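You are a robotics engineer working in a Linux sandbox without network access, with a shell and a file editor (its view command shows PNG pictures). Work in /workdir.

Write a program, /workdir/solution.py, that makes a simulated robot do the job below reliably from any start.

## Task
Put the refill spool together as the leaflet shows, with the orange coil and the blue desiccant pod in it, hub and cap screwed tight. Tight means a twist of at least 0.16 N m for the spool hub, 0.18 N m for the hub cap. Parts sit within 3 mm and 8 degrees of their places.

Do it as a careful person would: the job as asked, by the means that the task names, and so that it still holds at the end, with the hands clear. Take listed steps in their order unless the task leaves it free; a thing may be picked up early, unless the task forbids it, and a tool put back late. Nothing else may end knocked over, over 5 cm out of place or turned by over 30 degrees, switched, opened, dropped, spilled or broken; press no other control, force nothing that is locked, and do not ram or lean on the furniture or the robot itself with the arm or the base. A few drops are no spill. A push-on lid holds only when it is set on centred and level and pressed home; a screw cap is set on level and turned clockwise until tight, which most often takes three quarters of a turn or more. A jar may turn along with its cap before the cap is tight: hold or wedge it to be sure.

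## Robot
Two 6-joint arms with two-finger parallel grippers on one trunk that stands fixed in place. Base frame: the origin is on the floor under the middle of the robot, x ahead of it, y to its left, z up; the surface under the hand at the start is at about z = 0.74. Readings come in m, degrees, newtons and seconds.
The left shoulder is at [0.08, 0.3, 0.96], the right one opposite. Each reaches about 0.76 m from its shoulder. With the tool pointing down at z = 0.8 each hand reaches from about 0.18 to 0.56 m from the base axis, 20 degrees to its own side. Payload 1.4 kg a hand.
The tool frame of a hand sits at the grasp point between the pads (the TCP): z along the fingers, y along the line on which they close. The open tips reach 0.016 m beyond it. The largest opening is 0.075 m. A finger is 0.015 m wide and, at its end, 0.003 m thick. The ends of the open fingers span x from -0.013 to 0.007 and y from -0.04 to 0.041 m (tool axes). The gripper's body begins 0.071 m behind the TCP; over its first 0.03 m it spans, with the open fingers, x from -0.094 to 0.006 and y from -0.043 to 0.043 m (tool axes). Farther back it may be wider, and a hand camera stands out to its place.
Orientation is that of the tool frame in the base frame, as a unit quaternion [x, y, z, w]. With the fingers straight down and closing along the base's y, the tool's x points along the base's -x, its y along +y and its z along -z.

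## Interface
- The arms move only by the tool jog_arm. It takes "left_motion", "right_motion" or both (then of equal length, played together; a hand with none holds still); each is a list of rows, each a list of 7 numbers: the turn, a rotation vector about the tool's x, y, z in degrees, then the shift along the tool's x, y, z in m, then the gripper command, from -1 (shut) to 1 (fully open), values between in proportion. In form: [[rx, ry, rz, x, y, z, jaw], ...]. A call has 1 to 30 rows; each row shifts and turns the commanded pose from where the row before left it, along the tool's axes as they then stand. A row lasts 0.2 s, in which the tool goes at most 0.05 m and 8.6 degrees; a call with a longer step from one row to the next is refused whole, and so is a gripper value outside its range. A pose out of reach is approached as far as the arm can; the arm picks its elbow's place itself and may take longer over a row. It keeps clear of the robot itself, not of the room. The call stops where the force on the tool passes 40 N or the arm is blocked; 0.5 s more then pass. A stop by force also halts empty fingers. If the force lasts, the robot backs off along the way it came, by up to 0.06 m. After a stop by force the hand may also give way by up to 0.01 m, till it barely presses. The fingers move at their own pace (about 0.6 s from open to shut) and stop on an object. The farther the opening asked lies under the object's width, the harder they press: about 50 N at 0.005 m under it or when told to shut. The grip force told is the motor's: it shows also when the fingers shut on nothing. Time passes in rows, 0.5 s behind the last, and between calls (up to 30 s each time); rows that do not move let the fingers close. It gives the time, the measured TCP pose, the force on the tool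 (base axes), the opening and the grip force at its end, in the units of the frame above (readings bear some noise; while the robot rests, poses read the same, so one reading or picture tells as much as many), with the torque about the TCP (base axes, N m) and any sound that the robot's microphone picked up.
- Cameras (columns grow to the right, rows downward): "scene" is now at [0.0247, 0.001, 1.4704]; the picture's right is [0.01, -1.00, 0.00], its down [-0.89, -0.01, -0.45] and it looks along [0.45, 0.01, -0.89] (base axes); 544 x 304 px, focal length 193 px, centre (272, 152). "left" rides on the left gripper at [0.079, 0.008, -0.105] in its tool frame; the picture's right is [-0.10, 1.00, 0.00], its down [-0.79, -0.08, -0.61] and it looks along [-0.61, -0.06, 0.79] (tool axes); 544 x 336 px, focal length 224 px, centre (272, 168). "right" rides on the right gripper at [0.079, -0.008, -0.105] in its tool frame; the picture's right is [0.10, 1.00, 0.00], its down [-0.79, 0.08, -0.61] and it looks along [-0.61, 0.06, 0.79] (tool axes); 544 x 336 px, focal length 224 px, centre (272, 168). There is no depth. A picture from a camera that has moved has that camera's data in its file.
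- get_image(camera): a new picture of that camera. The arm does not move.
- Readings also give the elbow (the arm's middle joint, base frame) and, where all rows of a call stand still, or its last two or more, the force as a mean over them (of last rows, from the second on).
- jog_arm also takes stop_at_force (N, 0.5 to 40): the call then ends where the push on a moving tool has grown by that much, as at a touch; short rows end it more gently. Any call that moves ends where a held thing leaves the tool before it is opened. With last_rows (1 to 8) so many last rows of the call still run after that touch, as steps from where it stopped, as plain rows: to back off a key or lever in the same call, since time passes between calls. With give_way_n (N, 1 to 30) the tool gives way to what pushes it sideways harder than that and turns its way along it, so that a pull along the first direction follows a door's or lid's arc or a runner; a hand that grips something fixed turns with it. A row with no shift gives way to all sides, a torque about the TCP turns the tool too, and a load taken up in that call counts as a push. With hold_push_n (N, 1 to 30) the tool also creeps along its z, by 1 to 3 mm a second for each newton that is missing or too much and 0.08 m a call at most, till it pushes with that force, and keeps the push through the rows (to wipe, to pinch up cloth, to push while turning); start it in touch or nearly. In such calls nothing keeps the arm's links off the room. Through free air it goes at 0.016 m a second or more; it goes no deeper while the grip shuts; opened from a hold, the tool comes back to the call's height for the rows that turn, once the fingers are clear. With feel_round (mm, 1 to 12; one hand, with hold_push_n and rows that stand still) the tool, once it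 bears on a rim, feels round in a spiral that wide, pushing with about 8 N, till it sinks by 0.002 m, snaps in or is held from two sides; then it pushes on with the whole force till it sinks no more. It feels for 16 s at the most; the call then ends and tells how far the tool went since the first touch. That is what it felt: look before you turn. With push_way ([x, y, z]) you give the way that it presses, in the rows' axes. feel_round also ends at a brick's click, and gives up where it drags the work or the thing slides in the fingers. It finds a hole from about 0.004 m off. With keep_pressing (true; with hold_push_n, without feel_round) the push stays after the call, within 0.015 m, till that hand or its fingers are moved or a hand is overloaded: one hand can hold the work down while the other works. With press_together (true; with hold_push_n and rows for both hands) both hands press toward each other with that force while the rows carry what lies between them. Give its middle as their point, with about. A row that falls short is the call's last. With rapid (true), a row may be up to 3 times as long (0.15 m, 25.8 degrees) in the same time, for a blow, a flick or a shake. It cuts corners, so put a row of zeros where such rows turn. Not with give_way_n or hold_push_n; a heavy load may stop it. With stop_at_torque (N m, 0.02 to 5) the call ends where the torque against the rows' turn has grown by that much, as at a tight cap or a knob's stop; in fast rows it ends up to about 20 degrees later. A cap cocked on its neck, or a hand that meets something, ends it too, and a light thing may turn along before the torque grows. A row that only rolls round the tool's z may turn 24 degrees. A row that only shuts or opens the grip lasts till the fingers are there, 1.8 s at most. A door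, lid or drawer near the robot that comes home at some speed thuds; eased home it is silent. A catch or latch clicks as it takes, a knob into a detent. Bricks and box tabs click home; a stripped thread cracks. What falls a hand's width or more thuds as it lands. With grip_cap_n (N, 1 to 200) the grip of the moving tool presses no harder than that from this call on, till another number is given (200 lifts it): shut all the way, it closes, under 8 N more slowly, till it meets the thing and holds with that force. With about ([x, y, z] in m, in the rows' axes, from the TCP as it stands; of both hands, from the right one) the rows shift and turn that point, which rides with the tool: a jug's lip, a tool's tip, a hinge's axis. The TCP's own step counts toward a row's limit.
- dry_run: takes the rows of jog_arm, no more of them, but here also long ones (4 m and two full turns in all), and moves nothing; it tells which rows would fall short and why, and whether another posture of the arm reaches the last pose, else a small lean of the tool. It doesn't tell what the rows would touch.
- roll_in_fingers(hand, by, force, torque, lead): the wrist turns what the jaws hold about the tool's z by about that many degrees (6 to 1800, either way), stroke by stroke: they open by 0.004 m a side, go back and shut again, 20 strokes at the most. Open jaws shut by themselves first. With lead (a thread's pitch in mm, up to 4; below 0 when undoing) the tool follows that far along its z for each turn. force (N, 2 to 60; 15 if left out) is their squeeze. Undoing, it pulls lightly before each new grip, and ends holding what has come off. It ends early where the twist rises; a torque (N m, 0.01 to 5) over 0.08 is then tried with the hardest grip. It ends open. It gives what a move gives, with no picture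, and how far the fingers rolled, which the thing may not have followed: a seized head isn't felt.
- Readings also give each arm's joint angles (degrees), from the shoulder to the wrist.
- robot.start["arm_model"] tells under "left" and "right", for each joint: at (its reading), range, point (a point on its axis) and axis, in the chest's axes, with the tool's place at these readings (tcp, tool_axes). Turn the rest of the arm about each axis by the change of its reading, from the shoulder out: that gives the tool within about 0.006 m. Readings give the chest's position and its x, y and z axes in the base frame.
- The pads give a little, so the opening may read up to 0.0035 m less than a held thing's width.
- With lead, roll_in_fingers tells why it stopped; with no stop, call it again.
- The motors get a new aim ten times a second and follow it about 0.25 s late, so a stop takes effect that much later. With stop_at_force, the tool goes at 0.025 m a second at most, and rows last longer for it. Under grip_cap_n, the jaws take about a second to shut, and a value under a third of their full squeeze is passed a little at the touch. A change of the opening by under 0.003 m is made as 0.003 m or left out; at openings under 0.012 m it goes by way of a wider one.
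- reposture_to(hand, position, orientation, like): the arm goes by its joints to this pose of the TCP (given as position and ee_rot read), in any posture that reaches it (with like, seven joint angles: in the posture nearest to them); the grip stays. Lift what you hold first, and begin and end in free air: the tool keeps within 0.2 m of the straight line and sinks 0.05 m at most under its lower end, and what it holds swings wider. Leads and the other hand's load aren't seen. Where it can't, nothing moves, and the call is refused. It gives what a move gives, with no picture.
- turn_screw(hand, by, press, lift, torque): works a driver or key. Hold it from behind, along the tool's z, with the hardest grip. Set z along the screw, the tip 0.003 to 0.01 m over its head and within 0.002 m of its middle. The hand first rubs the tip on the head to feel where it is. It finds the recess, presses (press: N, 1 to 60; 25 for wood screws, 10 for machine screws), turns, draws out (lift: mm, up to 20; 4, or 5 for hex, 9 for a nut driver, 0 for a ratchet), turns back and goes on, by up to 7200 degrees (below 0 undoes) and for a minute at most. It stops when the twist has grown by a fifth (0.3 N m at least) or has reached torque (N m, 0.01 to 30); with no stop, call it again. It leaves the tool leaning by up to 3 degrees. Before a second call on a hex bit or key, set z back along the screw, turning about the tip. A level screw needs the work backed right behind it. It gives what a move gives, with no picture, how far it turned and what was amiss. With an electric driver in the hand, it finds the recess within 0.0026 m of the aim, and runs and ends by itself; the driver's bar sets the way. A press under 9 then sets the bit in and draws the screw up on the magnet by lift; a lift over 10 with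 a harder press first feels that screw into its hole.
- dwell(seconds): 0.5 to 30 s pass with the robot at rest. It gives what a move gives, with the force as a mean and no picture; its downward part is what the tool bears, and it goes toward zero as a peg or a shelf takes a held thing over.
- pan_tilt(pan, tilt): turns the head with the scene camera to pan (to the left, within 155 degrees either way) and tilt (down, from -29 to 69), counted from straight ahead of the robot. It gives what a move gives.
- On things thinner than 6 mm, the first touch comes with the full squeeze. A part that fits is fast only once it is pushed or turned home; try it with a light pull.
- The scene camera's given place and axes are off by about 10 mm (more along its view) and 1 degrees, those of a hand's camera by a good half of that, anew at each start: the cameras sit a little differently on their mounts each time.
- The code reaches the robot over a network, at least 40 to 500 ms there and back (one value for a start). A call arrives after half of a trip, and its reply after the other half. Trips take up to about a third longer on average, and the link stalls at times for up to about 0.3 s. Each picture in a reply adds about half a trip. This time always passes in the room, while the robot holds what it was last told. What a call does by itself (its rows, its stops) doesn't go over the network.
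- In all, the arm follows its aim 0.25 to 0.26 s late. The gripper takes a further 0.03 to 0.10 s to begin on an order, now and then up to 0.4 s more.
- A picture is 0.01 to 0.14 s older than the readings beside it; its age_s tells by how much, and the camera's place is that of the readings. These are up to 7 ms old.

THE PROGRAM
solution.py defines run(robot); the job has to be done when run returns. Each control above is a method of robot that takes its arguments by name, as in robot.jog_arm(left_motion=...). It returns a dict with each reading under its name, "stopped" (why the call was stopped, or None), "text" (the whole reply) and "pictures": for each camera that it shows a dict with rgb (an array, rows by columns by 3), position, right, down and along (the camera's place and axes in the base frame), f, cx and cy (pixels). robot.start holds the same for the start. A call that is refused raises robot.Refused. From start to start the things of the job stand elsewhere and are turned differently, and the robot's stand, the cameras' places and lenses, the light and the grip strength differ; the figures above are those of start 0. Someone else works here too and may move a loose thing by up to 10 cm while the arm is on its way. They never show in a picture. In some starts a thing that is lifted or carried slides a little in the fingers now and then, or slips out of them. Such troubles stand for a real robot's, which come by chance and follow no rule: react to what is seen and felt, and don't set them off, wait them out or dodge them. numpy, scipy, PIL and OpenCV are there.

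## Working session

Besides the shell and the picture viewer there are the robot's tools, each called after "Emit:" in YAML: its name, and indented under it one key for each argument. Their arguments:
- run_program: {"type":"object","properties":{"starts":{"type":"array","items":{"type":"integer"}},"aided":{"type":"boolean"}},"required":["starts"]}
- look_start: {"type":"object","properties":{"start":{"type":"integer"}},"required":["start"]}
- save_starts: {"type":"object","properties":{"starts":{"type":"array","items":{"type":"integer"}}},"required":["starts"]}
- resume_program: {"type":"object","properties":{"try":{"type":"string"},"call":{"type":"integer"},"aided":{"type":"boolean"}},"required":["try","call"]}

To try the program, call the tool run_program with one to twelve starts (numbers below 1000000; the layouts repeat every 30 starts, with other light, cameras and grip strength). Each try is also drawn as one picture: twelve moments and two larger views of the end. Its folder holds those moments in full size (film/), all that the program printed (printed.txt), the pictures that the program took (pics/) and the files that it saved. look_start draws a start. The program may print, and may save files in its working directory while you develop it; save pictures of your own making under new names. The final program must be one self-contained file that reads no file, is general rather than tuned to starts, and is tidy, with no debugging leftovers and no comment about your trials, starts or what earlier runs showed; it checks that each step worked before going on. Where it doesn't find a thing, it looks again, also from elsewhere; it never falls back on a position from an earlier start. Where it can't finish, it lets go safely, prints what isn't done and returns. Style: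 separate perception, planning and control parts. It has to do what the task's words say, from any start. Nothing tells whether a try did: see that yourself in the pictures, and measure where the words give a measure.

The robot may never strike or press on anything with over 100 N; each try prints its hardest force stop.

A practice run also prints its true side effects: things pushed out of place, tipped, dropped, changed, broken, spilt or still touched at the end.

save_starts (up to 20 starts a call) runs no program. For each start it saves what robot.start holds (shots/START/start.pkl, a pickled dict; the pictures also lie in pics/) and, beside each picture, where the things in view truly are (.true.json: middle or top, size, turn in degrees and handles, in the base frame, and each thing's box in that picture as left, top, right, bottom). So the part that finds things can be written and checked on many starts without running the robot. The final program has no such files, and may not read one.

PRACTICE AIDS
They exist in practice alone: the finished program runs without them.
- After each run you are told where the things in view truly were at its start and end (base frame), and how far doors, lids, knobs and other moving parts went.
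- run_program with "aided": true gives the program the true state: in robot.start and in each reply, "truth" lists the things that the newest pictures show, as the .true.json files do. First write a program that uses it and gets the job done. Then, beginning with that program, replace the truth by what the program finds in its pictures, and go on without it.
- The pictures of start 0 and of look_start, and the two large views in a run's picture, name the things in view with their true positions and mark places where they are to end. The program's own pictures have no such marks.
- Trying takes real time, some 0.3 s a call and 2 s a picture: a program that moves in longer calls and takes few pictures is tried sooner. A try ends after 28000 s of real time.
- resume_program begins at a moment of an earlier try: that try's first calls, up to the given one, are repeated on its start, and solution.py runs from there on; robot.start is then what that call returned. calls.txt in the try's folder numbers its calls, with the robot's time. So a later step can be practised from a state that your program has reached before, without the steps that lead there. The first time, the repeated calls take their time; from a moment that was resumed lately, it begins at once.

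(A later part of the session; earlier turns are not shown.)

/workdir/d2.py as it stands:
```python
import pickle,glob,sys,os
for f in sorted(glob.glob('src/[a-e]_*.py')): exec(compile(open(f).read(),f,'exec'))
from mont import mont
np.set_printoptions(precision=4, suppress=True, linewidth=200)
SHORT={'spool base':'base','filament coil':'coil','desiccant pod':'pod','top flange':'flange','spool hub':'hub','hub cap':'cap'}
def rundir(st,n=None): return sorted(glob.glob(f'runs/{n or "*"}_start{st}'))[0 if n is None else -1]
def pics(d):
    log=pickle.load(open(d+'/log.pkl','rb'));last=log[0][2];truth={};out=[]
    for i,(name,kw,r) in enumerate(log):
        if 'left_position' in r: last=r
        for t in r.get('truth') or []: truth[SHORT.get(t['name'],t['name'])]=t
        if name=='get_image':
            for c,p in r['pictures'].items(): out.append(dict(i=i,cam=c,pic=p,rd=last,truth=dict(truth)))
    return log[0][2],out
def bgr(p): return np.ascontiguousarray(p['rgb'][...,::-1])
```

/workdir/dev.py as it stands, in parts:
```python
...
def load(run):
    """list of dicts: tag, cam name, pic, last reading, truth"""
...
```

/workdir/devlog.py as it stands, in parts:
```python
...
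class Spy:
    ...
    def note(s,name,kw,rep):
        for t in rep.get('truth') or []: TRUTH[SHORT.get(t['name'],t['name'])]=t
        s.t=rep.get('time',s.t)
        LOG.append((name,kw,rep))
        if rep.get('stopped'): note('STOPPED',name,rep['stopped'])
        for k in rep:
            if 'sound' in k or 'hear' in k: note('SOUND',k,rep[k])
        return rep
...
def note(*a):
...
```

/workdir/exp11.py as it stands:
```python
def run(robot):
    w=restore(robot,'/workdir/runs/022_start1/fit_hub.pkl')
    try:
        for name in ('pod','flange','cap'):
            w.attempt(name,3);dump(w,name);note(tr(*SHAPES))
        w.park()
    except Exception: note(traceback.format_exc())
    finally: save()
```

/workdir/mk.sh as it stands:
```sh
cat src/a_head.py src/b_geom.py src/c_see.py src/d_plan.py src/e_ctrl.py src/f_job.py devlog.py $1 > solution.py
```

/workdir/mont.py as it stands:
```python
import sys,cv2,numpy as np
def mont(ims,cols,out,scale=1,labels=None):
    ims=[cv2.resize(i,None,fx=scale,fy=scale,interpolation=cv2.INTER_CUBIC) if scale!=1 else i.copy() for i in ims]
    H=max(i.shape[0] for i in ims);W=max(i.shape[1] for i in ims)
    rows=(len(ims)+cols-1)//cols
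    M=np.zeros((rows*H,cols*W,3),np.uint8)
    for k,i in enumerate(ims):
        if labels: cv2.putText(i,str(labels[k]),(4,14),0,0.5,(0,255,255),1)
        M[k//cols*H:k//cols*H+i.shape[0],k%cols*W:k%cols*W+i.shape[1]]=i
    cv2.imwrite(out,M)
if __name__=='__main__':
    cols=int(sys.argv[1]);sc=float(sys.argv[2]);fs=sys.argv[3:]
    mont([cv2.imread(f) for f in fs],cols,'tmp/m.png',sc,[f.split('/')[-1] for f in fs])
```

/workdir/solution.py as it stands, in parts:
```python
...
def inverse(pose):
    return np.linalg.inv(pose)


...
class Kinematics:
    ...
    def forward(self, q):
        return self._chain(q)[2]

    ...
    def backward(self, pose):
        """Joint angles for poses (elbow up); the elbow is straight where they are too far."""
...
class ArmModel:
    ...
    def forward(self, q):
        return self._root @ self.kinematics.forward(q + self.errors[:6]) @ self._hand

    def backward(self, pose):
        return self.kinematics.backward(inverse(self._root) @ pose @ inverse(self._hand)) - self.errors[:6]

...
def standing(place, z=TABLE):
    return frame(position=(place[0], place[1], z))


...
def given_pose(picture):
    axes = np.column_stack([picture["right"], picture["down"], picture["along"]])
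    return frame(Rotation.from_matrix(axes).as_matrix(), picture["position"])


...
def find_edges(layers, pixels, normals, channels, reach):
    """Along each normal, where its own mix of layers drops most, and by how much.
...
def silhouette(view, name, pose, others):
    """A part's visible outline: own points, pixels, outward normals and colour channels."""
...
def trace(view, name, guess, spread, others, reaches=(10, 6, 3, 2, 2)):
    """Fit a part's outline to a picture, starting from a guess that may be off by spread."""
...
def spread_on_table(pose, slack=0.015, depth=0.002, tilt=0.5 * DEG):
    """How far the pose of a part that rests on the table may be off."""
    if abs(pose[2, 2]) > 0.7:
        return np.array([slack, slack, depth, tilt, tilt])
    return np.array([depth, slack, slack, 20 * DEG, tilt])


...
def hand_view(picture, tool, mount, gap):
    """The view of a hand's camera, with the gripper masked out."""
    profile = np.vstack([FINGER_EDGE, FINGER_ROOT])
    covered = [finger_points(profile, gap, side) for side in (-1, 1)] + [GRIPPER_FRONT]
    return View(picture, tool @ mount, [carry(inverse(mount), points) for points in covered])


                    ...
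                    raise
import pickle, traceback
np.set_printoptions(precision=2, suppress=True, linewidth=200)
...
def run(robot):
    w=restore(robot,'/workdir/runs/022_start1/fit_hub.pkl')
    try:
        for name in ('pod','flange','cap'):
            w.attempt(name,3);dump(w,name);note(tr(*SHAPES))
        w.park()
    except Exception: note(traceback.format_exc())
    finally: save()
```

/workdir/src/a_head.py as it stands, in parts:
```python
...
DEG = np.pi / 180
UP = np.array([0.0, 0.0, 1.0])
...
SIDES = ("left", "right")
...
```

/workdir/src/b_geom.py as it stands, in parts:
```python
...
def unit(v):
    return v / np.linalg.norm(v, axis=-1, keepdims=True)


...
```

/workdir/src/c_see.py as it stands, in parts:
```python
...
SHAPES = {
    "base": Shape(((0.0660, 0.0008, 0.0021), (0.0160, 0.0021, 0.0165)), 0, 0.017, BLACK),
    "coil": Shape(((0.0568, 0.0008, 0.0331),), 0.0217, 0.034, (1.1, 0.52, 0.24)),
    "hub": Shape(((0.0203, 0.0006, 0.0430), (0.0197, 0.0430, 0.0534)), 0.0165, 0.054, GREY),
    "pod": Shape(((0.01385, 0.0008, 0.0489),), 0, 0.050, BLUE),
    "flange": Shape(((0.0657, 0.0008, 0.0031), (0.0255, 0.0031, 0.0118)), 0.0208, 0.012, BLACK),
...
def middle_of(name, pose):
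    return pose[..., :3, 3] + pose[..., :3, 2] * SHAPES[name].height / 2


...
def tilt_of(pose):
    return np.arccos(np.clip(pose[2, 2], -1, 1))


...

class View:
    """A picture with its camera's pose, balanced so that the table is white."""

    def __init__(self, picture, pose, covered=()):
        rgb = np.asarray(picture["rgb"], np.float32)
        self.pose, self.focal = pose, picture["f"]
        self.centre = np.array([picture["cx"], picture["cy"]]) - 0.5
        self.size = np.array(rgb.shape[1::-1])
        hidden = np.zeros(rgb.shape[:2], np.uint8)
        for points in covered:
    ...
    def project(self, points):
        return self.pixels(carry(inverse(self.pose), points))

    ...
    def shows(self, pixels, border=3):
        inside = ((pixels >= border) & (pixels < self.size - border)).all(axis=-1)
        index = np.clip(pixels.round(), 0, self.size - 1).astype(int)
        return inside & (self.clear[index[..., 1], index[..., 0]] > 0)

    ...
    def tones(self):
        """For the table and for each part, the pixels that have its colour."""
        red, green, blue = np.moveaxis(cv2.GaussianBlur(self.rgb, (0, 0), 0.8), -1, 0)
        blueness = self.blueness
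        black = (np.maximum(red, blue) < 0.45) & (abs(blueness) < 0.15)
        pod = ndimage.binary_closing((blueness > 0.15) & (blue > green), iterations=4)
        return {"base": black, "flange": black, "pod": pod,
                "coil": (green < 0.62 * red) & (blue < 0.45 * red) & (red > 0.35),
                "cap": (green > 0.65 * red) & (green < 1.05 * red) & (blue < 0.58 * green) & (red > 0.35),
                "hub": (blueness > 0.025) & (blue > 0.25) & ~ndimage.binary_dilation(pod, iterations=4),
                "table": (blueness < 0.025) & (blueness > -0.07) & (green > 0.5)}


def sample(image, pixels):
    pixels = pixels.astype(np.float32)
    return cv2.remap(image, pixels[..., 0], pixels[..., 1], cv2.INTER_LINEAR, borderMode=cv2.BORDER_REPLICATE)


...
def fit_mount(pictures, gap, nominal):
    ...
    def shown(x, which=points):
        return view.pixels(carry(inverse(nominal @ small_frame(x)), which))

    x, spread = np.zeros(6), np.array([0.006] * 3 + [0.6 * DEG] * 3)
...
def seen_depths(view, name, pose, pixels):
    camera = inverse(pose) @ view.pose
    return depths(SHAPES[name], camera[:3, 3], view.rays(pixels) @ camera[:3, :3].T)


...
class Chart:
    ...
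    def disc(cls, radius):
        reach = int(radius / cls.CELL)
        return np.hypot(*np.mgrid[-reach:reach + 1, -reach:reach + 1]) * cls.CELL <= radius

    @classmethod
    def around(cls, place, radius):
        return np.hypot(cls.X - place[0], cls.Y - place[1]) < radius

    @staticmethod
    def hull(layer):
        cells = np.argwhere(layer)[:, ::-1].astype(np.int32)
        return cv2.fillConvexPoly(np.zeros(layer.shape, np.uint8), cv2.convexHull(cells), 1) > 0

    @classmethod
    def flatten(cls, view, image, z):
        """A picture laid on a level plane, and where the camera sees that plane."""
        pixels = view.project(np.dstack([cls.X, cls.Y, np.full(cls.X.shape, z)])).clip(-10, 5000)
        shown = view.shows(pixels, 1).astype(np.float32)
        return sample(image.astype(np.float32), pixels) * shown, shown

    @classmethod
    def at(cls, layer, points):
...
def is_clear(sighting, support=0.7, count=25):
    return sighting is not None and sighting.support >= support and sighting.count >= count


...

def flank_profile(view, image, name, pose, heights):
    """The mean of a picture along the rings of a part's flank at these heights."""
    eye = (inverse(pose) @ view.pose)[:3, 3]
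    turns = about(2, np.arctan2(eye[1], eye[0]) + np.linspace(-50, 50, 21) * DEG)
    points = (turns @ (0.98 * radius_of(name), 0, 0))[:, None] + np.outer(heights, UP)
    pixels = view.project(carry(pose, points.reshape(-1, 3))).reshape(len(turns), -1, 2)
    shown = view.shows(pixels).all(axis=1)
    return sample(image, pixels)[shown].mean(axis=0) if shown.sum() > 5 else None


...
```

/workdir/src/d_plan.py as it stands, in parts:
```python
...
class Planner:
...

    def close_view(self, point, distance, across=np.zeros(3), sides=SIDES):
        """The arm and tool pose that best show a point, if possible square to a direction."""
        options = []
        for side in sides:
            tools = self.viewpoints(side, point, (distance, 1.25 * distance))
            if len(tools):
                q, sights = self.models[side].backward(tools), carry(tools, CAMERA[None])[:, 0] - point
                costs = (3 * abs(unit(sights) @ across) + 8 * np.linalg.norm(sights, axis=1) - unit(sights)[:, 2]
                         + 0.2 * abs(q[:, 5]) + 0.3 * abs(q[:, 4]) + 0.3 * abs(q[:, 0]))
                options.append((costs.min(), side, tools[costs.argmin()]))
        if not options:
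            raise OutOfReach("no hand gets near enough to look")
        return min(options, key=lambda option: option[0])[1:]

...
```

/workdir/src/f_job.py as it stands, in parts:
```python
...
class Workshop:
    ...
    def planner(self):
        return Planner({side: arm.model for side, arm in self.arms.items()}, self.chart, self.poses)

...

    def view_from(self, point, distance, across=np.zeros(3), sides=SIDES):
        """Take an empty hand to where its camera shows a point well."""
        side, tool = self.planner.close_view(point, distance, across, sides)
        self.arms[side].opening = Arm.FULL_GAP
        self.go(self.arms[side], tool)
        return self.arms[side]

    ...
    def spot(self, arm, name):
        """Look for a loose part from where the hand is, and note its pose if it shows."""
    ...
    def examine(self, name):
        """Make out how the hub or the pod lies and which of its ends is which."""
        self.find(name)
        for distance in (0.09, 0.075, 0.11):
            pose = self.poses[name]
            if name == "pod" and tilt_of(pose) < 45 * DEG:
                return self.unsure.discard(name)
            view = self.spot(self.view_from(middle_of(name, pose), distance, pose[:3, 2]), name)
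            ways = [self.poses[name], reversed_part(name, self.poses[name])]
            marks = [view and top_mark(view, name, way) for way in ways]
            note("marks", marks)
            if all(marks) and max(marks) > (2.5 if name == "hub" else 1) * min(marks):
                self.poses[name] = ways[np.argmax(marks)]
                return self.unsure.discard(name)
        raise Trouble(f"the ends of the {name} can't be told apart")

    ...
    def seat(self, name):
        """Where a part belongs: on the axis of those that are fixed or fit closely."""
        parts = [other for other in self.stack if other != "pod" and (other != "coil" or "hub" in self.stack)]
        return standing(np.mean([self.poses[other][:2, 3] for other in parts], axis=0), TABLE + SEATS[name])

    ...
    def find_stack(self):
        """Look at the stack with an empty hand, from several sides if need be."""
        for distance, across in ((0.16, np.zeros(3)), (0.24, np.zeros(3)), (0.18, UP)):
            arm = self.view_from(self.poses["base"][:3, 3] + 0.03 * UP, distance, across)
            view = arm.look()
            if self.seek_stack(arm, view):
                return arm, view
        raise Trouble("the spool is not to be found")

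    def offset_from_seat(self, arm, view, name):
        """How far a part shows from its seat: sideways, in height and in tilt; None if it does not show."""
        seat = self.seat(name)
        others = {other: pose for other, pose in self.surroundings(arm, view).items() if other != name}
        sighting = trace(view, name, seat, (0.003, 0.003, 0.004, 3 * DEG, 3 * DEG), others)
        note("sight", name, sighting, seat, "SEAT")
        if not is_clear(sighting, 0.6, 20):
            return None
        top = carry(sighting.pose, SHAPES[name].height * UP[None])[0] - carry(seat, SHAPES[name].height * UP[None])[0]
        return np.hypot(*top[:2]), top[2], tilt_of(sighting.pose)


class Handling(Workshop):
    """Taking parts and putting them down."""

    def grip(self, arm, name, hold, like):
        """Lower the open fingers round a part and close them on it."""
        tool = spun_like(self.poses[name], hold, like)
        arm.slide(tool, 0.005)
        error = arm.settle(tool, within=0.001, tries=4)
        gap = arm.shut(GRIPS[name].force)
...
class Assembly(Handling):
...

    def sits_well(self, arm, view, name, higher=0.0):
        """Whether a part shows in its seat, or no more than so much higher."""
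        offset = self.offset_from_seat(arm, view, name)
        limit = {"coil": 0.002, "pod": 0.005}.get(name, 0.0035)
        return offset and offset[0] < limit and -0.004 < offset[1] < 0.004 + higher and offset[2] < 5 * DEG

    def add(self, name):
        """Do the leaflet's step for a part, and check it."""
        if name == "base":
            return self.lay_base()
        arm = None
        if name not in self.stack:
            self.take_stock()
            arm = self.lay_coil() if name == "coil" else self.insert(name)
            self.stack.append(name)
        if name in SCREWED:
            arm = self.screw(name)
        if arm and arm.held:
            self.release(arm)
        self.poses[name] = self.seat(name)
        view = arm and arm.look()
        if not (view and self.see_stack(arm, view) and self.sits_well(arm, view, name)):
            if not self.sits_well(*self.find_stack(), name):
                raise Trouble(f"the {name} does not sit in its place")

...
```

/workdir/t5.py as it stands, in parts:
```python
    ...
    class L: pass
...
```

```bash
cd /workdir && cat $(ls -d runs/* | tail -1)/out.txt | cut -c1-220
```

```text
2 664s plan pod right True 0.2509 [ 26.  27.  26. -75.  -0.   4.] [ 59.  48. -16. -55.  -1.   1.]
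4 670s sight pod s0.71 n72 [-6.6  1.9  1.8 -0.   0. ] at [ 397.9 -135.3  766.8] err [-12.   1.   2.] tilt 0
6 674s sight pod s0.74 n74 [-0.5 -0.2  0.1  0.  -0.1] at [ 397.3 -135.4  766.9] err [-13.   1.   2.] tilt 0
12 686s grip pod [0.17 0.53 0.17] 0.0279 13.7
14 689s hold pod  s0.84 n61 [-1.  -1.   0.6 -0.4 -2.4] at [ 396.5 -136.8  795.8] err [-14.  -2.   3.] tilt 1
16 694s hold pod  s0.73 n54 [-0.7  0.1  0.8  0.5 -0.9] at [322.2 129.2 844.7] err [-14.  -2.   4.] tilt 2
16 694s sight base s0.98 n43 [-1.5  2.  -0.2  0.   0. ] at [319.3 130.2 749.1] err [-12.   2.   1.] tilt 0
16 694s sight coil s0.94 n121 [-1.   1.2  0.   0.4  0.1] at [319.4 129.2 761.5] err [-13.   1.   1.] tilt 0
16 694s sight hub s0.54 n27 [ 0.2  1.4  0.1 -0.1 -0. ] at [319.3 129.9 775.5] err [-12.   2.   1.] tilt 0
29 725s hook pod 1 [0.19 3.42 3.13] [ 1.05  2.73 -0.64] depth [-0.72  2.55 11.29]
30 728s in pod 25.3959
34 734s sight base s0.96 n55 [ 1.  -0.   0.2  0.   0. ] at [320.3 130.2 749.5] err [-11.   1.   1.] tilt 0
34 734s sight coil s0.94 n148 [ 1.  -0.   0.3  0.   0.4] at [320.5 129.3 761.8] err [-12.   0.   1.] tilt 0
34 734s sight hub s0.75 n43 [ 1.5 -1.1  0.3  0.   0.1] at [319.5 129.  775.7] err [-12.  -0.   1.] tilt 0
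34 734s sight pod SEAT s0.70 n30 [-2.7 -3.3  7.9  1.5  0.4] at [317.4 125.7 789.9] err [-14.  -3.   8.] tilt 0
37 746s sight base s0.89 n82 [-2.5 -1.1 -0.2 -0.   0. ] at [317.8 129.1 749.1] err [-13.   0.   1.] tilt 0
37 746s sight coil s0.96 n125 [-1.6 -0.3 -0.3  0.   0.2] at [318.8 128.9 761.2] err [-13.  -0.   0.] tilt 0
37 746s sight hub s0.94 n88 [-0.9 -0.7 -3.1 -0.5 -0.1] at [318.5 128.6 772.3] err [-13.  -0.  -3.] tilt 0
37 746s sight pod SEAT s0.84 n56 [ 0.3  4.3 18.7  3.1 -1.2] at [318.1 131.9 800.6] err [-13.   3.  19.] tilt 0
37 746s TROUBLE the pod does not sit in its place pod [331. 129. 782.] y-65.0 t0
39 749s sight base s0.90 n81 [-0.3 -1.  -0.2  0.   0. ] at [317.5 128.  749.1] err [-14.  -1.   1.] tilt 0
39 749s sight coil s0.95 n119 [-0.4 -1.  -0.3  0.   0.2] at [318.5 127.9 761.3] err [-14.  -1.   0.] tilt 0
39 749s sight hub s0.93 n87 [-0.2 -0.9 -3.1 -0.5 -0.1] at [318.3 127.7 772.2] err [-13.  -1.  -3.] tilt 0
39 749s sight pod SEAT s0.75 n52 [ 1.7  0.1 12.3 -0.1 -2. ] at [318.8 128.1 794.3] err [-12.  -1.  12.] tilt 0
41 752s sight pod s0.57 n30 [-2.  -2.2 11.7 -1.4  1.7] at [317.1 127.3 793.6] err [-14.  -2.  12.] tilt 0
41 752s sight pod s1.00 n100 [  5.3  -2.2  43.5  -9.8 -16.3] at [316.5 130.9 824.1] err [-15.   2.  42.] tilt 0
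43 758s plan pod left True 0.2064 [-35.  -7.  56. -87.   1.  -5.] [-35.  15.  37. -71.  -0.  -5.]
45 764s sight pod s0.19 n16 [-8.8  7.  -3.6  2.7  1.2] at [306.4 138.1 820.1] err [-25.   9.  38.] tilt 0
45 764s sight pod none
47 769s sight pod s1.00 n91 [-1.5  2.  -1.8  4.4  1. ] at [313.2 133.5 821.6] err [-18.   4.  40.] tilt 0
47 769s plan pod left True 0.2217 [-36. -11.  62. -94.   3.  -5.] [-35.  15.  37. -71.  -0.  -5.]
49 773s sight pod s0.26 n21 [-4.6  4.9 -3.   3.9  3.9] at [306.4 137.6 817.7] err [-25.   9.  36.] tilt 0
49 773s sight pod none
51 778s sight pod s1.00 n93 [ 1.6  0.7 -2.   1.2  0.9] at [314.2 134.1 819.3] err [-17.   5.  37.] tilt 0
51 778s plan pod left True 0.2323 [-37. -11.  64. -96.   5.  -5.] [-35.  15.  37. -71.  -0.  -5.]
53 782s sight pod s0.19 n15 [-6.7  4.5 -4.1  2.8  1.1] at [306.3 138.7 814.7] err [-25.  10.  33.] tilt 0
53 782s sight pod none
55 787s sight pod s1.00 n97 [ 0.3  0.   1.9  1.3 -0.3] at [314.1 134.5 821. ] err [-17.   5.  39.] tilt 0
55 787s plan pod left True 0.2303 [-37. -12.  65. -98.   4.  -5.] [-35.  15.  37. -71.  -0.  -5.]
57 792s sight pod s0.25 n21 [-7.   4.5 -4.5  2.8  2. ] at [305.7 138.8 815.9] err [-25.  10.  34.] tilt 0
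57 792s sight pod none
59 797s sight pod s1.00 n93 [ 0.   0.5 -0.1 -0.4  0.4] at [314.2 134.7 820.9] err [-17.   6.  39.] tilt 0
59 797s plan pod left True 0.2343 [-37. -12.  64. -97.   5.  -5.] [-35.  15.  37. -71.  -0.  -5.]
61 801s sight pod s0.33 n26 [-7.6  4.6 -1.9  3.3  2.6] at [304.9 138.9 818.3] err [-26.  10.  36.] tilt 0
61 801s sight pod none
63 806s sight pod s0.98 n94 [-0.2 -0.3  0.2 -0.1 -0.6] at [314.1 134.6 821.1] err [-17.   6.  39.] tilt 0
63 806s plan pod left True 0.2277 [-37. -12.  64. -97.   4.  -5.] [-35.  15.  37. -71.  -0.  -5.]
65 811s sight pod s0.29 n25 [-9.5  5.5 -5.4  2.  -0.7] at [304.1 140.8 815.4] err [-27.  12.  33.] tilt 0
65 811s sight pod none
67 815s sight pod s0.99 n92 [-0.1  0.2  0.  -0.3  0. ] at [314.1 134.8 821.2] err [-17.   6.  39.] tilt 0
67 815s plan pod left True 0.2273 [-36. -12.  64. -96.   4.  -5.] [-35.  15.  37. -71.  -0.  -5.]
69 820s sight pod s0.26 n22 [-7.9  4.7 -4.9  3.2  0.2] at [305.1 140.  815.7] err [-26.  11.  34.] tilt 0
69 820s sight pod none
71 825s sight pod s1.00 n95 [0.1 0.3 0.6 0.3 0.6] at [314.  134.9 821.8] err [-17.   6.  40.] tilt 0
71 825s plan pod left True 0.2345 [-37. -12.  64. -96.   5.  -5.] [-35.  15.  37. -71.  -0.  -5.]
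73 829s sight pod s0.23 n19 [-6.2  3.2 -3.7  2.7  2.8] at [306.3 137.6 817.5] err [-25.   9.  36.] tilt 0
73 829s sight pod none
75 834s sight pod s1.00 n95 [ 0.4 -0.6 -1.3  0.3 -0.3] at [314.3 134.4 820.4] err [-17.   5.  38.] tilt 0
75 834s plan pod left True 0.2322 [-37. -12.  65. -98.   4.  -5.] [-35.  15.  37. -71.  -0.  -5.]
77 838s sight pod s0.33 n26 [-5.2  4.1 -5.6  3.9  2.9] at [307.2 138.2 814. ] err [-24.   9.  32.] tilt 0
77 838s sight pod none
79 843s sight pod s1.00 n89 [-0.2 -0.2 -1.8 -1.   0. ] at [314.5 134.1 818.8] err [-17.   5.  37.] tilt 0
79 843s plan pod left True 0.2314 [-37. -11.  64. -97.   4.  -5.] [-35.  15.  37. -71.  -0.  -5.]
81 848s sight pod s0.26 n20 [-7.   3.9 -3.8  2.6  1.2] at [306.3 138.1 814.4] err [-25.   9.  32.] tilt 0
81 848s sight pod none
83 852s sight pod s1.00 n91 [-0.3  0.7  1.9  0.3  0.5] at [314.  134.7 820.6] err [-17.   6.  39.] tilt 0
83 852s plan pod left True 0.237 [-37. -11.  64. -96.   5.  -5.] [-35.  15.  37. -71.  -0.  -5.]
85 857s sight pod s0.26 n21 [-6.6  3.5 -3.9  2.7  0.5] at [306.4 138.5 816.2] err [-25.  10.  34.] tilt 0
85 857s sight pod none
87 862s sight pod s1.00 n93 [-0.4  0.2  1.8 -0.3 -0.4] at [313.8 135.  822.5] err [-17.   6.  40.] tilt 0
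87 862s plan pod left True 0.2326 [-37. -12.  63. -95.   5.  -5.] [-35.  15.  37. -71.  -0.  -5.]
89 866s sight pod s0.22 n19 [-6.   3.5 -2.2  3.   4.2] at [305.8 137.5 819.6] err [-25.   8.  38.] tilt 0
89 866s sight pod none
91 871s sight pod s1.00 n95 [ 0.4 -0.9 -1.3  0.6 -0.7] at [314.1 134.4 821.1] err [-17.   5.  39.] tilt 0
91 871s TROUBLE the pod could not be taken pod [331. 129. 782.] y-65.0 t0
93 875s sight base s0.89 n76 [ 0.3  0.7 -0.1 -0.   0. ] at [317.8 128.7 749.2] err [-13.  -0.   1.] tilt 0
93 875s sight coil s0.90 n120 [ 0.3  0.6 -0.   0.   0.1] at [318.8 128.6 761.5] err [-13.  -0.   0.] tilt 0
93 875s sight hub s0.96 n79 [ 0.5  1.  -2.6 -0.  -0.3] at [318.7 128.5 772.8] err [-12.  -1.  -2.] tilt 0
93 875s sight pod SEAT s0.74 n63 [ 0.3  0.3 12.3  0.4 -0.3] at [318.6 128.9 794.3] err [-12.  -0.  12.] tilt 0
95 879s sight pod s1.00 n92 [-0.6  0.5  1.  -1.   0.7] at [313.8 134.5 822.2] err [-17.   6.  40.] tilt 0
97 884s plan pod left True 0.2328 [-37. -11.  63. -95.   4.  -5.] [-35.  15.  37. -71.  -0.  -5.]
99 890s sight pod s0.24 n20 [-7.3  3.9 -3.5  2.2  1.6] at [305.4 138.2 818.3] err [-26.   9.  36.] tilt 0
99 890s sight pod none
101 895s sight pod s1.00 n92 [-0.1  0.6  0.7  0.2  0. ] at [313.7 135.2 822.8] err [-17.   6.  41.] tilt 0
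101 895s plan pod left True 0.2331 [-37. -12.  63. -95.   4.  -5.] [-35.  15.  37. -71.  -0.  -5.]
103 900s sight pod s0.25 n21 [-5.7  2.6 -2.3  2.8  4.6] at [306.1 136.6 819.9] err [-25.   8.  38.] tilt 0
103 900s sight pod none
105 904s sight pod s1.00 n93 [ 0.6 -0.5 -1.   0.6  0.2] at [314.1 134.7 821.7] err [-17.   6.  40.] tilt 0
105 904s plan pod left True 0.2357 [-37. -12.  64. -96.   5.  -5.] [-35.  15.  37. -71.  -0.  -5.]
107 909s sight pod s0.28 n22 [-6.5  3.5 -3.8  2.3  3.2] at [306.1 137.5 817.4] err [-25.   8.  35.] tilt 0
107 909s sight pod none
109 914s sight pod s1.00 n93 [ 0.1 -0.2 -0.3  0.1 -0.1] at [314.1 134.6 821.4] err [-17.   6.  39.] tilt 0
109 914s plan pod left True 0.2342 [-37. -12.  64. -96.   5.  -5.] [-35.  15.  37. -71.  -0.  -5.]
111 918s sight pod s0.33 n27 [-5.8  3.8 -3.8  4.2  3.4] at [306.2 137.9 816.7] err [-25.   9.  35.] tilt 0
111 918s sight pod none
113 923s sight pod s1.00 n87 [ 0.  -0.2 -2.2 -1.4 -0.1] at [314.7 134.1 819.5] err [-16.   5.  37.] tilt 0
113 923s plan pod left True 0.231 [-37. -10.  63. -95.   4.  -5.] [-35.  15.  37. -71.  -0.  -5.]
115 927s sight pod s0.32 n25 [-7.1  4.4 -1.2  1.4  3.2] at [306.4 137.6 818. ] err [-25.   9.  36.] tilt 0
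115 927s sight pod none
117 932s sight pod s1.00 n91 [0.4 0.4 0.5 1.1 0.4] at [314.6 134.6 819.8] err [-16.   6.  38.] tilt 0
117 932s plan pod left True 0.2369 [-37. -11.  64. -97.   5.  -5.] [-35.  15.  37. -71.  -0.  -5.]
119 937s sight pod s0.32 n24 [-8.1  4.3 -1.6  2.2  1.8] at [305.5 138.6 817.8] err [-26.  10.  36.] tilt 0
119 937s sight pod none
121 941s sight pod s1.00 n92 [-0.  -0.4  0.5  0.2 -0.4] at [314.6 134.5 820.3] err [-16.   5.  38.] tilt 0
121 941s plan pod left True 0.2325 [-37. -11.  64. -97.   4.  -5.] [-35.  15.  37. -71.  -0.  -5.]
123 946s sight pod s0.35 n27 [-7.3  4.4 -3.9  4.2  1.2] at [305.7 139.3 815.5] err [-25.  10.  34.] tilt 0
123 946s sight pod none
125 951s sight pod s1.00 n94 [-0.1  0.4  0.9 -0.3 -0.2] at [314.7 134.9 821.3] err [-16.   6.  39.] tilt 0
125 951s plan pod left True 0.2301 [-36. -11.  64. -96.   4.  -5.] [-35.  15.  37. -71.  -0.  -5.]
127 955s sight pod s0.31 n26 [-7.6  4.1 -2.8  3.8  1.2] at [305.5 139.2 817.7] err [-26.  10.  36.] tilt 0
127 955s sight pod none
129 960s sight pod s1.00 n94 [-0.2  0.2  1.   0.1  0.3] at [314.4 135.  822.2] err [-17.   6.  40.] tilt 0
129 960s plan pod left True 0.233 [-37. -12.  64. -96.   4.  -5.] [-35.  15.  37. -71.  -0.  -5.]
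131 965s sight pod s0.28 n22 [-7.1  3.5 -3.9  2.5  2. ] at [306.1 138.2 817.8] err [-25.   9.  36.] tilt 0
131 965s sight pod none
133 970s sight pod s1.00 n93 [-1.1  0.2  0.7 -0.6 -0. ] at [313.6 135.  823. ] err [-17.   6.  41.] tilt 0
133 970s plan pod left True 0.2321 [-37. -12.  63. -94.   4.  -5.] [-35.  15.  37. -71.  -0.  -5.]
135 974s sight pod s0.26 n22 [-5.6  3.3 -3.1  2.   4.1] at [306.4 137.1 819.4] err [-25.   8.  37.] tilt 0
135 974s sight pod none
137 979s sight pod s0.99 n94 [-0.1  0.4  0.6  0.1  0.1] at [313.5 135.4 823.5] err [-18.   6.  42.] tilt 0
137 979s plan pod left True 0.2327 [-37. -12.  63. -94.   4.  -5.] [-35.  15.  37. -71.  -0.  -5.]
139 983s sight pod s0.25 n21 [-6.7  3.4 -3.9  2.5  1.9] at [305.5 138.5 819.1] err [-25.  10.  37.] tilt 0
139 983s sight pod none
141 988s sight pod s1.00 n88 [ 0.8 -1.1 -3.9  0.  -0.2] at [314.3 134.3 819.6] err [-17.   5.  38.] tilt 0
141 988s plan pod left True 0.231 [-37. -11.  63. -96.   4.  -5.] [-35.  15.  37. -71.  -0.  -5.]
143 992s sight pod s0.29 n23 [-6.6  4.8 -3.6  2.8  2.2] at [306.3 138.9 815.4] err [-25.  10.  33.] tilt 0
143 992s sight pod none
145 997s sight pod s1.00 n90 [0.5 0.  0.5 0.5 0.3] at [314.5 134.4 820. ] err [-16.   5.  38.] tilt 0
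145 997s TROUBLE the pod could not be taken pod [331. 129. 782.] y-65.0 t0
145 997s Traceback (most recent call last):
  File "solution.py", line 1850, in run
    w.attempt(name,3);dump(w,name);note(tr(*SHAPES))
    ~~~~~~~~~^^^^^^^^
  File "solution.py", line 1779, in attempt
    self.add(name)
    ~~~~~~~~^^^^^^
  File "solution.py", line 1748, in add
    arm = self.lay_coil() if name == "coil" else self.insert(name)
                                                 ~~~~~~~~~~~^^^^^^
  File "solution.py", line 1648, in insert
    arm, plan = self.fetch(name, self.seat(name)[None], **reach)
                ~~~~~~~~~~^^^^^^^^^^^^^^^^^^^^^^^^^^^^^^^^^^^^^^
  File "solution.py", line 1559, in fetch
    raise Trouble(f"the {name} could not be taken")
<run_path>.Trouble: the pod could not be taken
```

```bash
cd /workdir && python3 - <<'E'
import cv2
from mont import mont
d='runs/028_start1/'
fs=['v034_sight_pod','v037_sight_pod','v037_sight_hub','v041_sight_pod','v006_sight_pod','v016_sight_hub']
mont([cv2.imread(d+f+'.jpg')[20:400,340:760] for f in fs],3,'tmp/m.png',1.2,fs)
E
```

```text
(no output)
```

View /workdir/tmp/m.png

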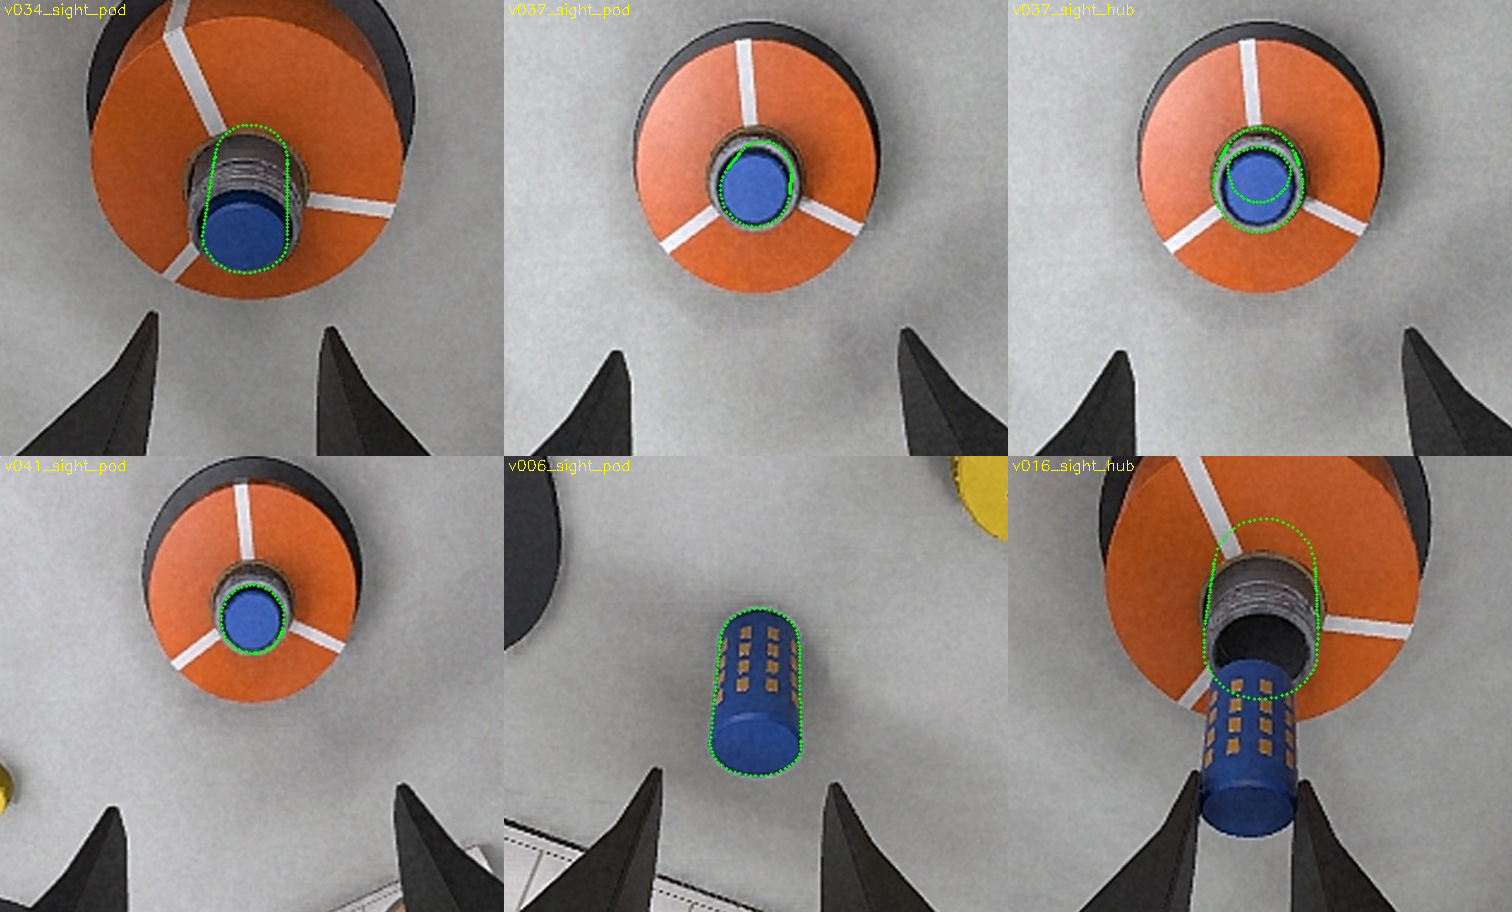

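```bash
cd /workdir && cat > t9.py <<'E'
from d2 import *
import importlib
src=open('solution.py').read();exec(src[:src.index('import pickle, traceback')])
d=pickle.load(open('runs/022_start1/fit_hub.pkl','rb'))
def back(x):
    if isinstance(x,dict): return {k:back(v) for k,v in x.items()}
    if isinstance(x,tuple) and len(x)==3 and isinstance(x[0],str) and x[0]=='OBJ':
        o=object.__new__(globals()[x[1]]);o.__dict__.update(back(x[2]));return o
    return x
d=back(d);L=pickle.load(open('runs/028_start1/log.pkl','rb'));a=object.__new__(Arm);a.__dict__.update(d['arms']['right'])
p=L[6][2]['pictures']['right'];q=a.kinematics.backward(given_pose(p)@inverse(a.given_mount));v=hand_view(p,a.model.forward(q),a.mount,.048)
pose=standing((.3973,-.1354),.7419);g=trace(v,'pod',pose,spread_on_table(pose,.004),{})
pts,px,nr,ch=silhouette(v,'pod',g.pose,{});off,con=find_edges(v.layers,px,nr,ch,2)
for i in range(0,len(pts),2): print((pts[i]*1000).round(),off[i].round(2),con[i].round(2))
E
python3 t9.py | paste - - 
```

```text
[-9. 11.  1.] 0.12 0.14	[-11.   8.   1.] 0.19 0.97
[-13.   5.   1.] 0.09 1.13	[-14.   2.   1.] 0.12 1.24
[-14.  -2.   1.] -0.14 1.23	[-13.  -5.   1.] 0.0 1.23
[-11.  -8.   1.] -0.2 1.14	[ -9. -11.   1.] -0.11 1.18
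[ -6. -13.   1.] -0.13 1.18	[ -3. -14.   1.] -0.1 1.08
[  1. -14.   1.] -0.08 1.08	[  4. -13.   1.] 0.01 1.0
[  7. -12.   1.] 0.39 0.13	[14.  2. 49.] 0.03 1.1
[13.  5. 49.] 0.03 1.13	[11.  8. 49.] -0.05 1.15
[ 9. 11. 49.] -0.05 1.19	[ 6. 13. 49.] 0.1 1.18
[ 3. 14. 49.] -0.03 1.12	[-1. 14. 49.] -0.08 1.11
[-4. 13. 49.] -0.02 1.05	[-7. 12. 49.] 0.18 1.04
[-10.   9.  49.] 0.35 1.07	[  7. -12.  49.] 0.15 1.04
[10. -9. 49.] -0.01 1.0	[12. -7. 49.] -0.15 1.1
[13. -3. 49.] -0.18 1.07	[-9. 11.  3.] 0.18 0.02
[-9. 11.  7.] 0.07 0.17	[-9. 11. 11.] 0.06 0.05
[-9. 11. 15.] 0.17 0.16	[-9. 11. 19.] 0.13 0.12
[-9. 11. 23.] 0.2 0.21	[-9. 11. 27.] 0.11 0.14
[-9. 11. 31.] 0.56 0.21	[-9. 11. 35.] 0.03 1.01
[-9. 11. 39.] 0.0 1.04	[-9. 11. 43.] -0.16 1.18
[-9. 11. 47.] 0.16 1.05	[  6. -12.   5.] 0.42 0.04
[  6. -12.   9.] 0.42 0.3	[  6. -12.  13.] 0.56 -0.06
[  6. -12.  17.] 0.29 0.3	[  6. -12.  21.] 0.62 -0.05
[  6. -12.  25.] 0.37 0.31	[  6. -12.  29.] 0.48 -0.11
[  6. -12.  33.] 0.7 0.57	[  6. -12.  37.] -0.05 0.93
[  6. -12.  41.] 0.03 0.94	[  6. -12.  45.] 0.24 0.98
```

```bash
cd /workdir && sed -i '$d' t9.py && cat >> t9.py <<'E'
for i in (54,56,58,60,76,78):
    print(pts[i].round(3),ch[i].round(2),con[i].round(2));print(sample(v.layers,(px[i]+np.array([-4,-2.5,-1,1,2.5])[:,None]*nr[i])[None])[0].round(2).tolist())
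E
python3 t9.py | cut -c1-400 | sed 's/\(\.[0-9][0-9]\)[0-9]*/\1/g'
```

```text
[-0.00  0.01  0.00] [-0.7  -0.58 -0.27  0.    0.5 ] 0.02
[[0.34, 0.36, 0.46, 0.23, 0.46], [0.67, 0.56, 0.49, -0.14, 0.0], [0.51, 0.44, 0.41, -0.11, 0.0], [0.63, 0.63, 0.68, 0.03, 0.0], [0.62, 0.63
[-0.00  0.01  0.00] [-0.7  -0.58 -0.27  0.    0.5 ] 0.17
[[0.25, 0.30, 0.43, 0.34, 0.40], [0.40, 0.36, 0.37, 0.00, 0.0], [0.47, 0.43, 0.46, -0.02, 0.0], [0.60, 0.61, 0.66, 0.05, 0.0], [0.62, 0.61, 
[-0.00  0.01  0.01] [-0.7  -0.58 -0.27  0.    0.5 ] 0.05
[[0.37, 0.36, 0.43, 0.15, 0.34], [0.63, 0.52, 0.46, -0.17, 0.0], [0.47, 0.40, 0.40, -0.12, 0.0], [0.58, 0.58, 0.62, 0.00, 0.0], [0.61, 0.60
[-0.00  0.01  0.01] [-0.7  -0.58 -0.27  0.    0.5 ] 0.16
[[0.25, 0.28, 0.41, 0.28, 0.25], [0.50, 0.43, 0.46, -0.03, 0.0], [0.51, 0.46, 0.44, -0.09, 0.0], [0.60, 0.58, 0.61, 0.0, 0.0], [0.61, 0.61, 0.61
[-0.00  0.01  0.04] [-0.7  -0.58 -0.27  0.    0.5 ] 1.05
[[0.20, 0.37, 0.74, 1.0, 1.0], [0.25, 0.40, 0.75, 0.97, 1.0], [0.10, 0.20, 0.43, 0.75, 1.0], [0.70, 0.72, 0.80, 0.15, 0.0], [0.74, 0.73, 0.74, 0.00, 0.0]]
[ 0.00 -0.01  0.00] [-0.7  -0.58 -0.27  0.    0.5 ] 0.04
[[0.28, 0.34, 0.54, 0.43, 0.56], [0.77, 0.68, 0.68, -0.01, 0.0], [0.62, 0.5, 0.43, -0.14, 0.0], [0.69, 0.68, 0.74, 0.00, 0.0], [0.72, 0.72, 0.7
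```

```bash
cd /workdir && python3 - <<'E'
s=open('src/c_see.py').read()
s=s.replace('''        pod = ndimage.binary_closing((blueness > 0.15) & (blue > green), iterations=4)
''','''        pod = filled(ndimage.binary_closing((blueness > 0.15) & (blue > green), iterations=2))
''')
s=s.replace('''class View:
''','''def filled(mask):
    """A mask with each of its patches filled out to its convex hull."""
    hulls = np.zeros(mask.shape, np.uint8)
    for contour in cv2.findContours(mask.astype(np.uint8), cv2.RETR_EXTERNAL, cv2.CHAIN_APPROX_SIMPLE)[0]:
        cv2.fillConvexPoly(hulls, cv2.convexHull(contour), 1)
    return hulls > 0


class View:
''')
s=s.replace('''    @staticmethod
    def hull(layer):
        cells = np.argwhere(layer)[:, ::-1].astype(np.int32)
        return cv2.fillConvexPoly(np.zeros(layer.shape, np.uint8), cv2.convexHull(cells), 1) > 0

''','''    @staticmethod
    def hull(layer):
        cells = np.argwhere(layer)[:, ::-1].astype(np.int32)
        return cv2.fillConvexPoly(np.zeros(layer.shape, np.uint8), cv2.convexHull(cells), 1) > 0

''')
s=s.replace('''def flank_profile(''','''def overlap(view, name, pose, others):
    """How well the patch of a part's colour covers what would show of it at a pose, from 0 to 1."""
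    pixels = view.project(middle_of(name, pose)[None]).round() + np.mgrid[-70:71, -70:71].reshape(2, -1).T
    pixels = pixels[view.shows(pixels)]
    hidden = np.min([seen_depths(view, *other, pixels) for other in others.items()], axis=0)
    expected = seen_depths(view, name, pose, pixels) < hidden
    seen = view.tones[name][pixels[:, 1].astype(int), pixels[:, 0].astype(int)]
    return (expected & seen).sum() / max((expected | seen).sum(), 50)


def flank_profile(''')
open('src/c_see.py','w').write(s)

s=open('src/d_plan.py').read()
s=s.replace('''    def close_view(self, point, distance, across=np.zeros(3), sides=SIDES):
        """The arm and tool pose that best show a point, if possible square to a direction."""
        options = []
        for side in sides:''','''    def close_view(self, point, distance, slant, across):
        """The arm and tool pose that best show a point, at a slant from above and square to a direction."""
        options = []
        for side in SIDES:''')
s=s.replace('''                costs = (3 * abs(unit(sights) @ across) + 8 * np.linalg.norm(sights, axis=1) - unit(sights)[:, 2]
                         + 0.2 * abs(q[:, 5]) + 0.3 * abs(q[:, 4]) + 0.3 * abs(q[:, 0]))''','''                costs = (3 * abs(unit(sights) @ across) + 2 * abs(np.arccos(unit(sights)[:, 2]) - slant)
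                         + 8 * np.linalg.norm(sights, axis=1) + abs(q) @ (0.3, 0, 0, 0, 0.3, 0.2))''')
open('src/d_plan.py','w').write(s)

s=open('src/f_job.py').read()
s=s.replace('''    def view_from(self, point, distance, across=np.zeros(3), sides=SIDES):''','''    def view_from(self, point, distance, slant=25 * DEG, across=np.zeros(3)):''')
s=s.replace("self.planner.close_view(point, distance, across, sides)","self.planner.close_view(point, distance, slant, across)")
s=s.replace('''            view = self.spot(self.view_from(middle_of(name, pose), distance, pose[:3, 2]), name)
''','''            slant = 65 * DEG if abs(pose[2, 2]) > 0.7 else 15 * DEG
            view = self.spot(self.view_from(middle_of(name, pose), distance, slant, pose[:3, 2] * [1, 1, 0]), name)
''')
s=s.replace('''        for distance, across in ((0.16, np.zeros(3)), (0.24, np.zeros(3)), (0.18, UP)):
            arm = self.view_from(self.poses["base"][:3, 3] + 0.03 * UP, distance, across)''','''        for distance, slant in ((0.12, 40 * DEG), (0.24, 20 * DEG), (0.18, 55 * DEG)):
            arm = self.view_from(self.poses["base"][:3, 3] + 0.03 * UP, distance, slant)''')
s=s.replace('''        offset = self.offset_from_seat(arm, view, name)
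        limit = {"coil": 0.002, "pod": 0.005}.get(name, 0.0035)
        return offset and offset[0] < limit and -0.004 < offset[1] < 0.004 + higher and offset[2] < 5 * DEG
''','''        seat, others = self.seat(name), {other: self.poses[other] for other in self.stack if other != name}
        if name == "pod":
            note("overlap", overlap(view, name, seat, others))
            return overlap(view, name, seat, others) > 0.5
        sighting = trace(view, name, seat, (0.003, 0.003, 0.003, 2 * DEG, 2 * DEG), others)
        note("sight", name, sighting, seat, "SEAT")
        if not is_clear(sighting, 0.6, 20):
            return False
        top = (sighting.pose - seat)[:3] @ (0, 0, SHAPES[name].height, 1)
        return (np.hypot(*top[:2]) < (0.002 if name == "coil" else 0.0035) and -0.004 < top[2] < 0.004 + higher
                and tilt_of(sighting.pose) < 5 * DEG)
''').replace("def sits_well(self, arm, view, name, higher=0.0):","def sits_well(self, view, name, higher=0.0):")
a=s.index('    def offset_from_seat');b=s.index('class Handling')
s=s[:a].rstrip()+'\n\n\n'+s[b:]
s=s.replace("                return arm, view\n","                return view\n").replace("self.sits_well(arm, view, name)","self.sits_well(view, name)").replace("*self.find_stack()","self.find_stack()")
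open('src/f_job.py','w').write(s)
E
python3 t6.py pod; sh mk.sh exp11.py
```

```text
pod 33 0
[[  0.05  -3.58  -3.63  -1.2    0.85  84.  ]
 [  0.16  -2.65  -2.78   0.04   0.89  89.2 ]
 [  0.36  -0.89  -0.31   2.14   0.99 100.  ]
 [  0.83   1.39   1.66   3.56   1.   101.  ]
 [  0.94   2.17   5.02   4.66   1.   102.  ]]
```

Emit:
resume_program:
  try: "022_start1"
  call: 324
  aided: true

```text
start 1: the program ran to its end; ended at 1031 s after 156 calls; force stops 0; side effects: sp cap is still touched; picture: runs/029_start1/film.png
truly, at the start (base frame, m): spool base middle [0.336, 0.128, 0.748], turned 176.0 degrees; filament coil middle [0.497, 0.165, 0.757], turned -78.0 degrees; desiccant pod middle [0.41, -0.136, 0.765], turned -91.0 degrees; top flange middle [0.436, -0.269, 0.746], turned -23.0 degrees; spool hub middle [0.335, 0.283, 0.76], turned -92.0 degrees; hub cap middle [0.311, -0.12, 0.75], turned 58.0 degrees
truly, at the end (base frame, m): spool base middle [0.338, 0.131, 0.748], turned 169.0 degrees; filament coil middle [0.338, 0.131, 0.761], turned -95.0 degrees; desiccant pod middle [0.339, 0.13, 0.782], turned -57.0 degrees; top flange middle [0.338, 0.131, 0.784], turned 29.0 degrees; spool hub middle [0.338, 0.131, 0.775], turned 32.0 degrees; hub cap middle [0.338, 0.131, 0.805], turned 77.0 degrees; spool leaflet middle [0.688, -0.061, 0.873], turned -93.0 degrees
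```

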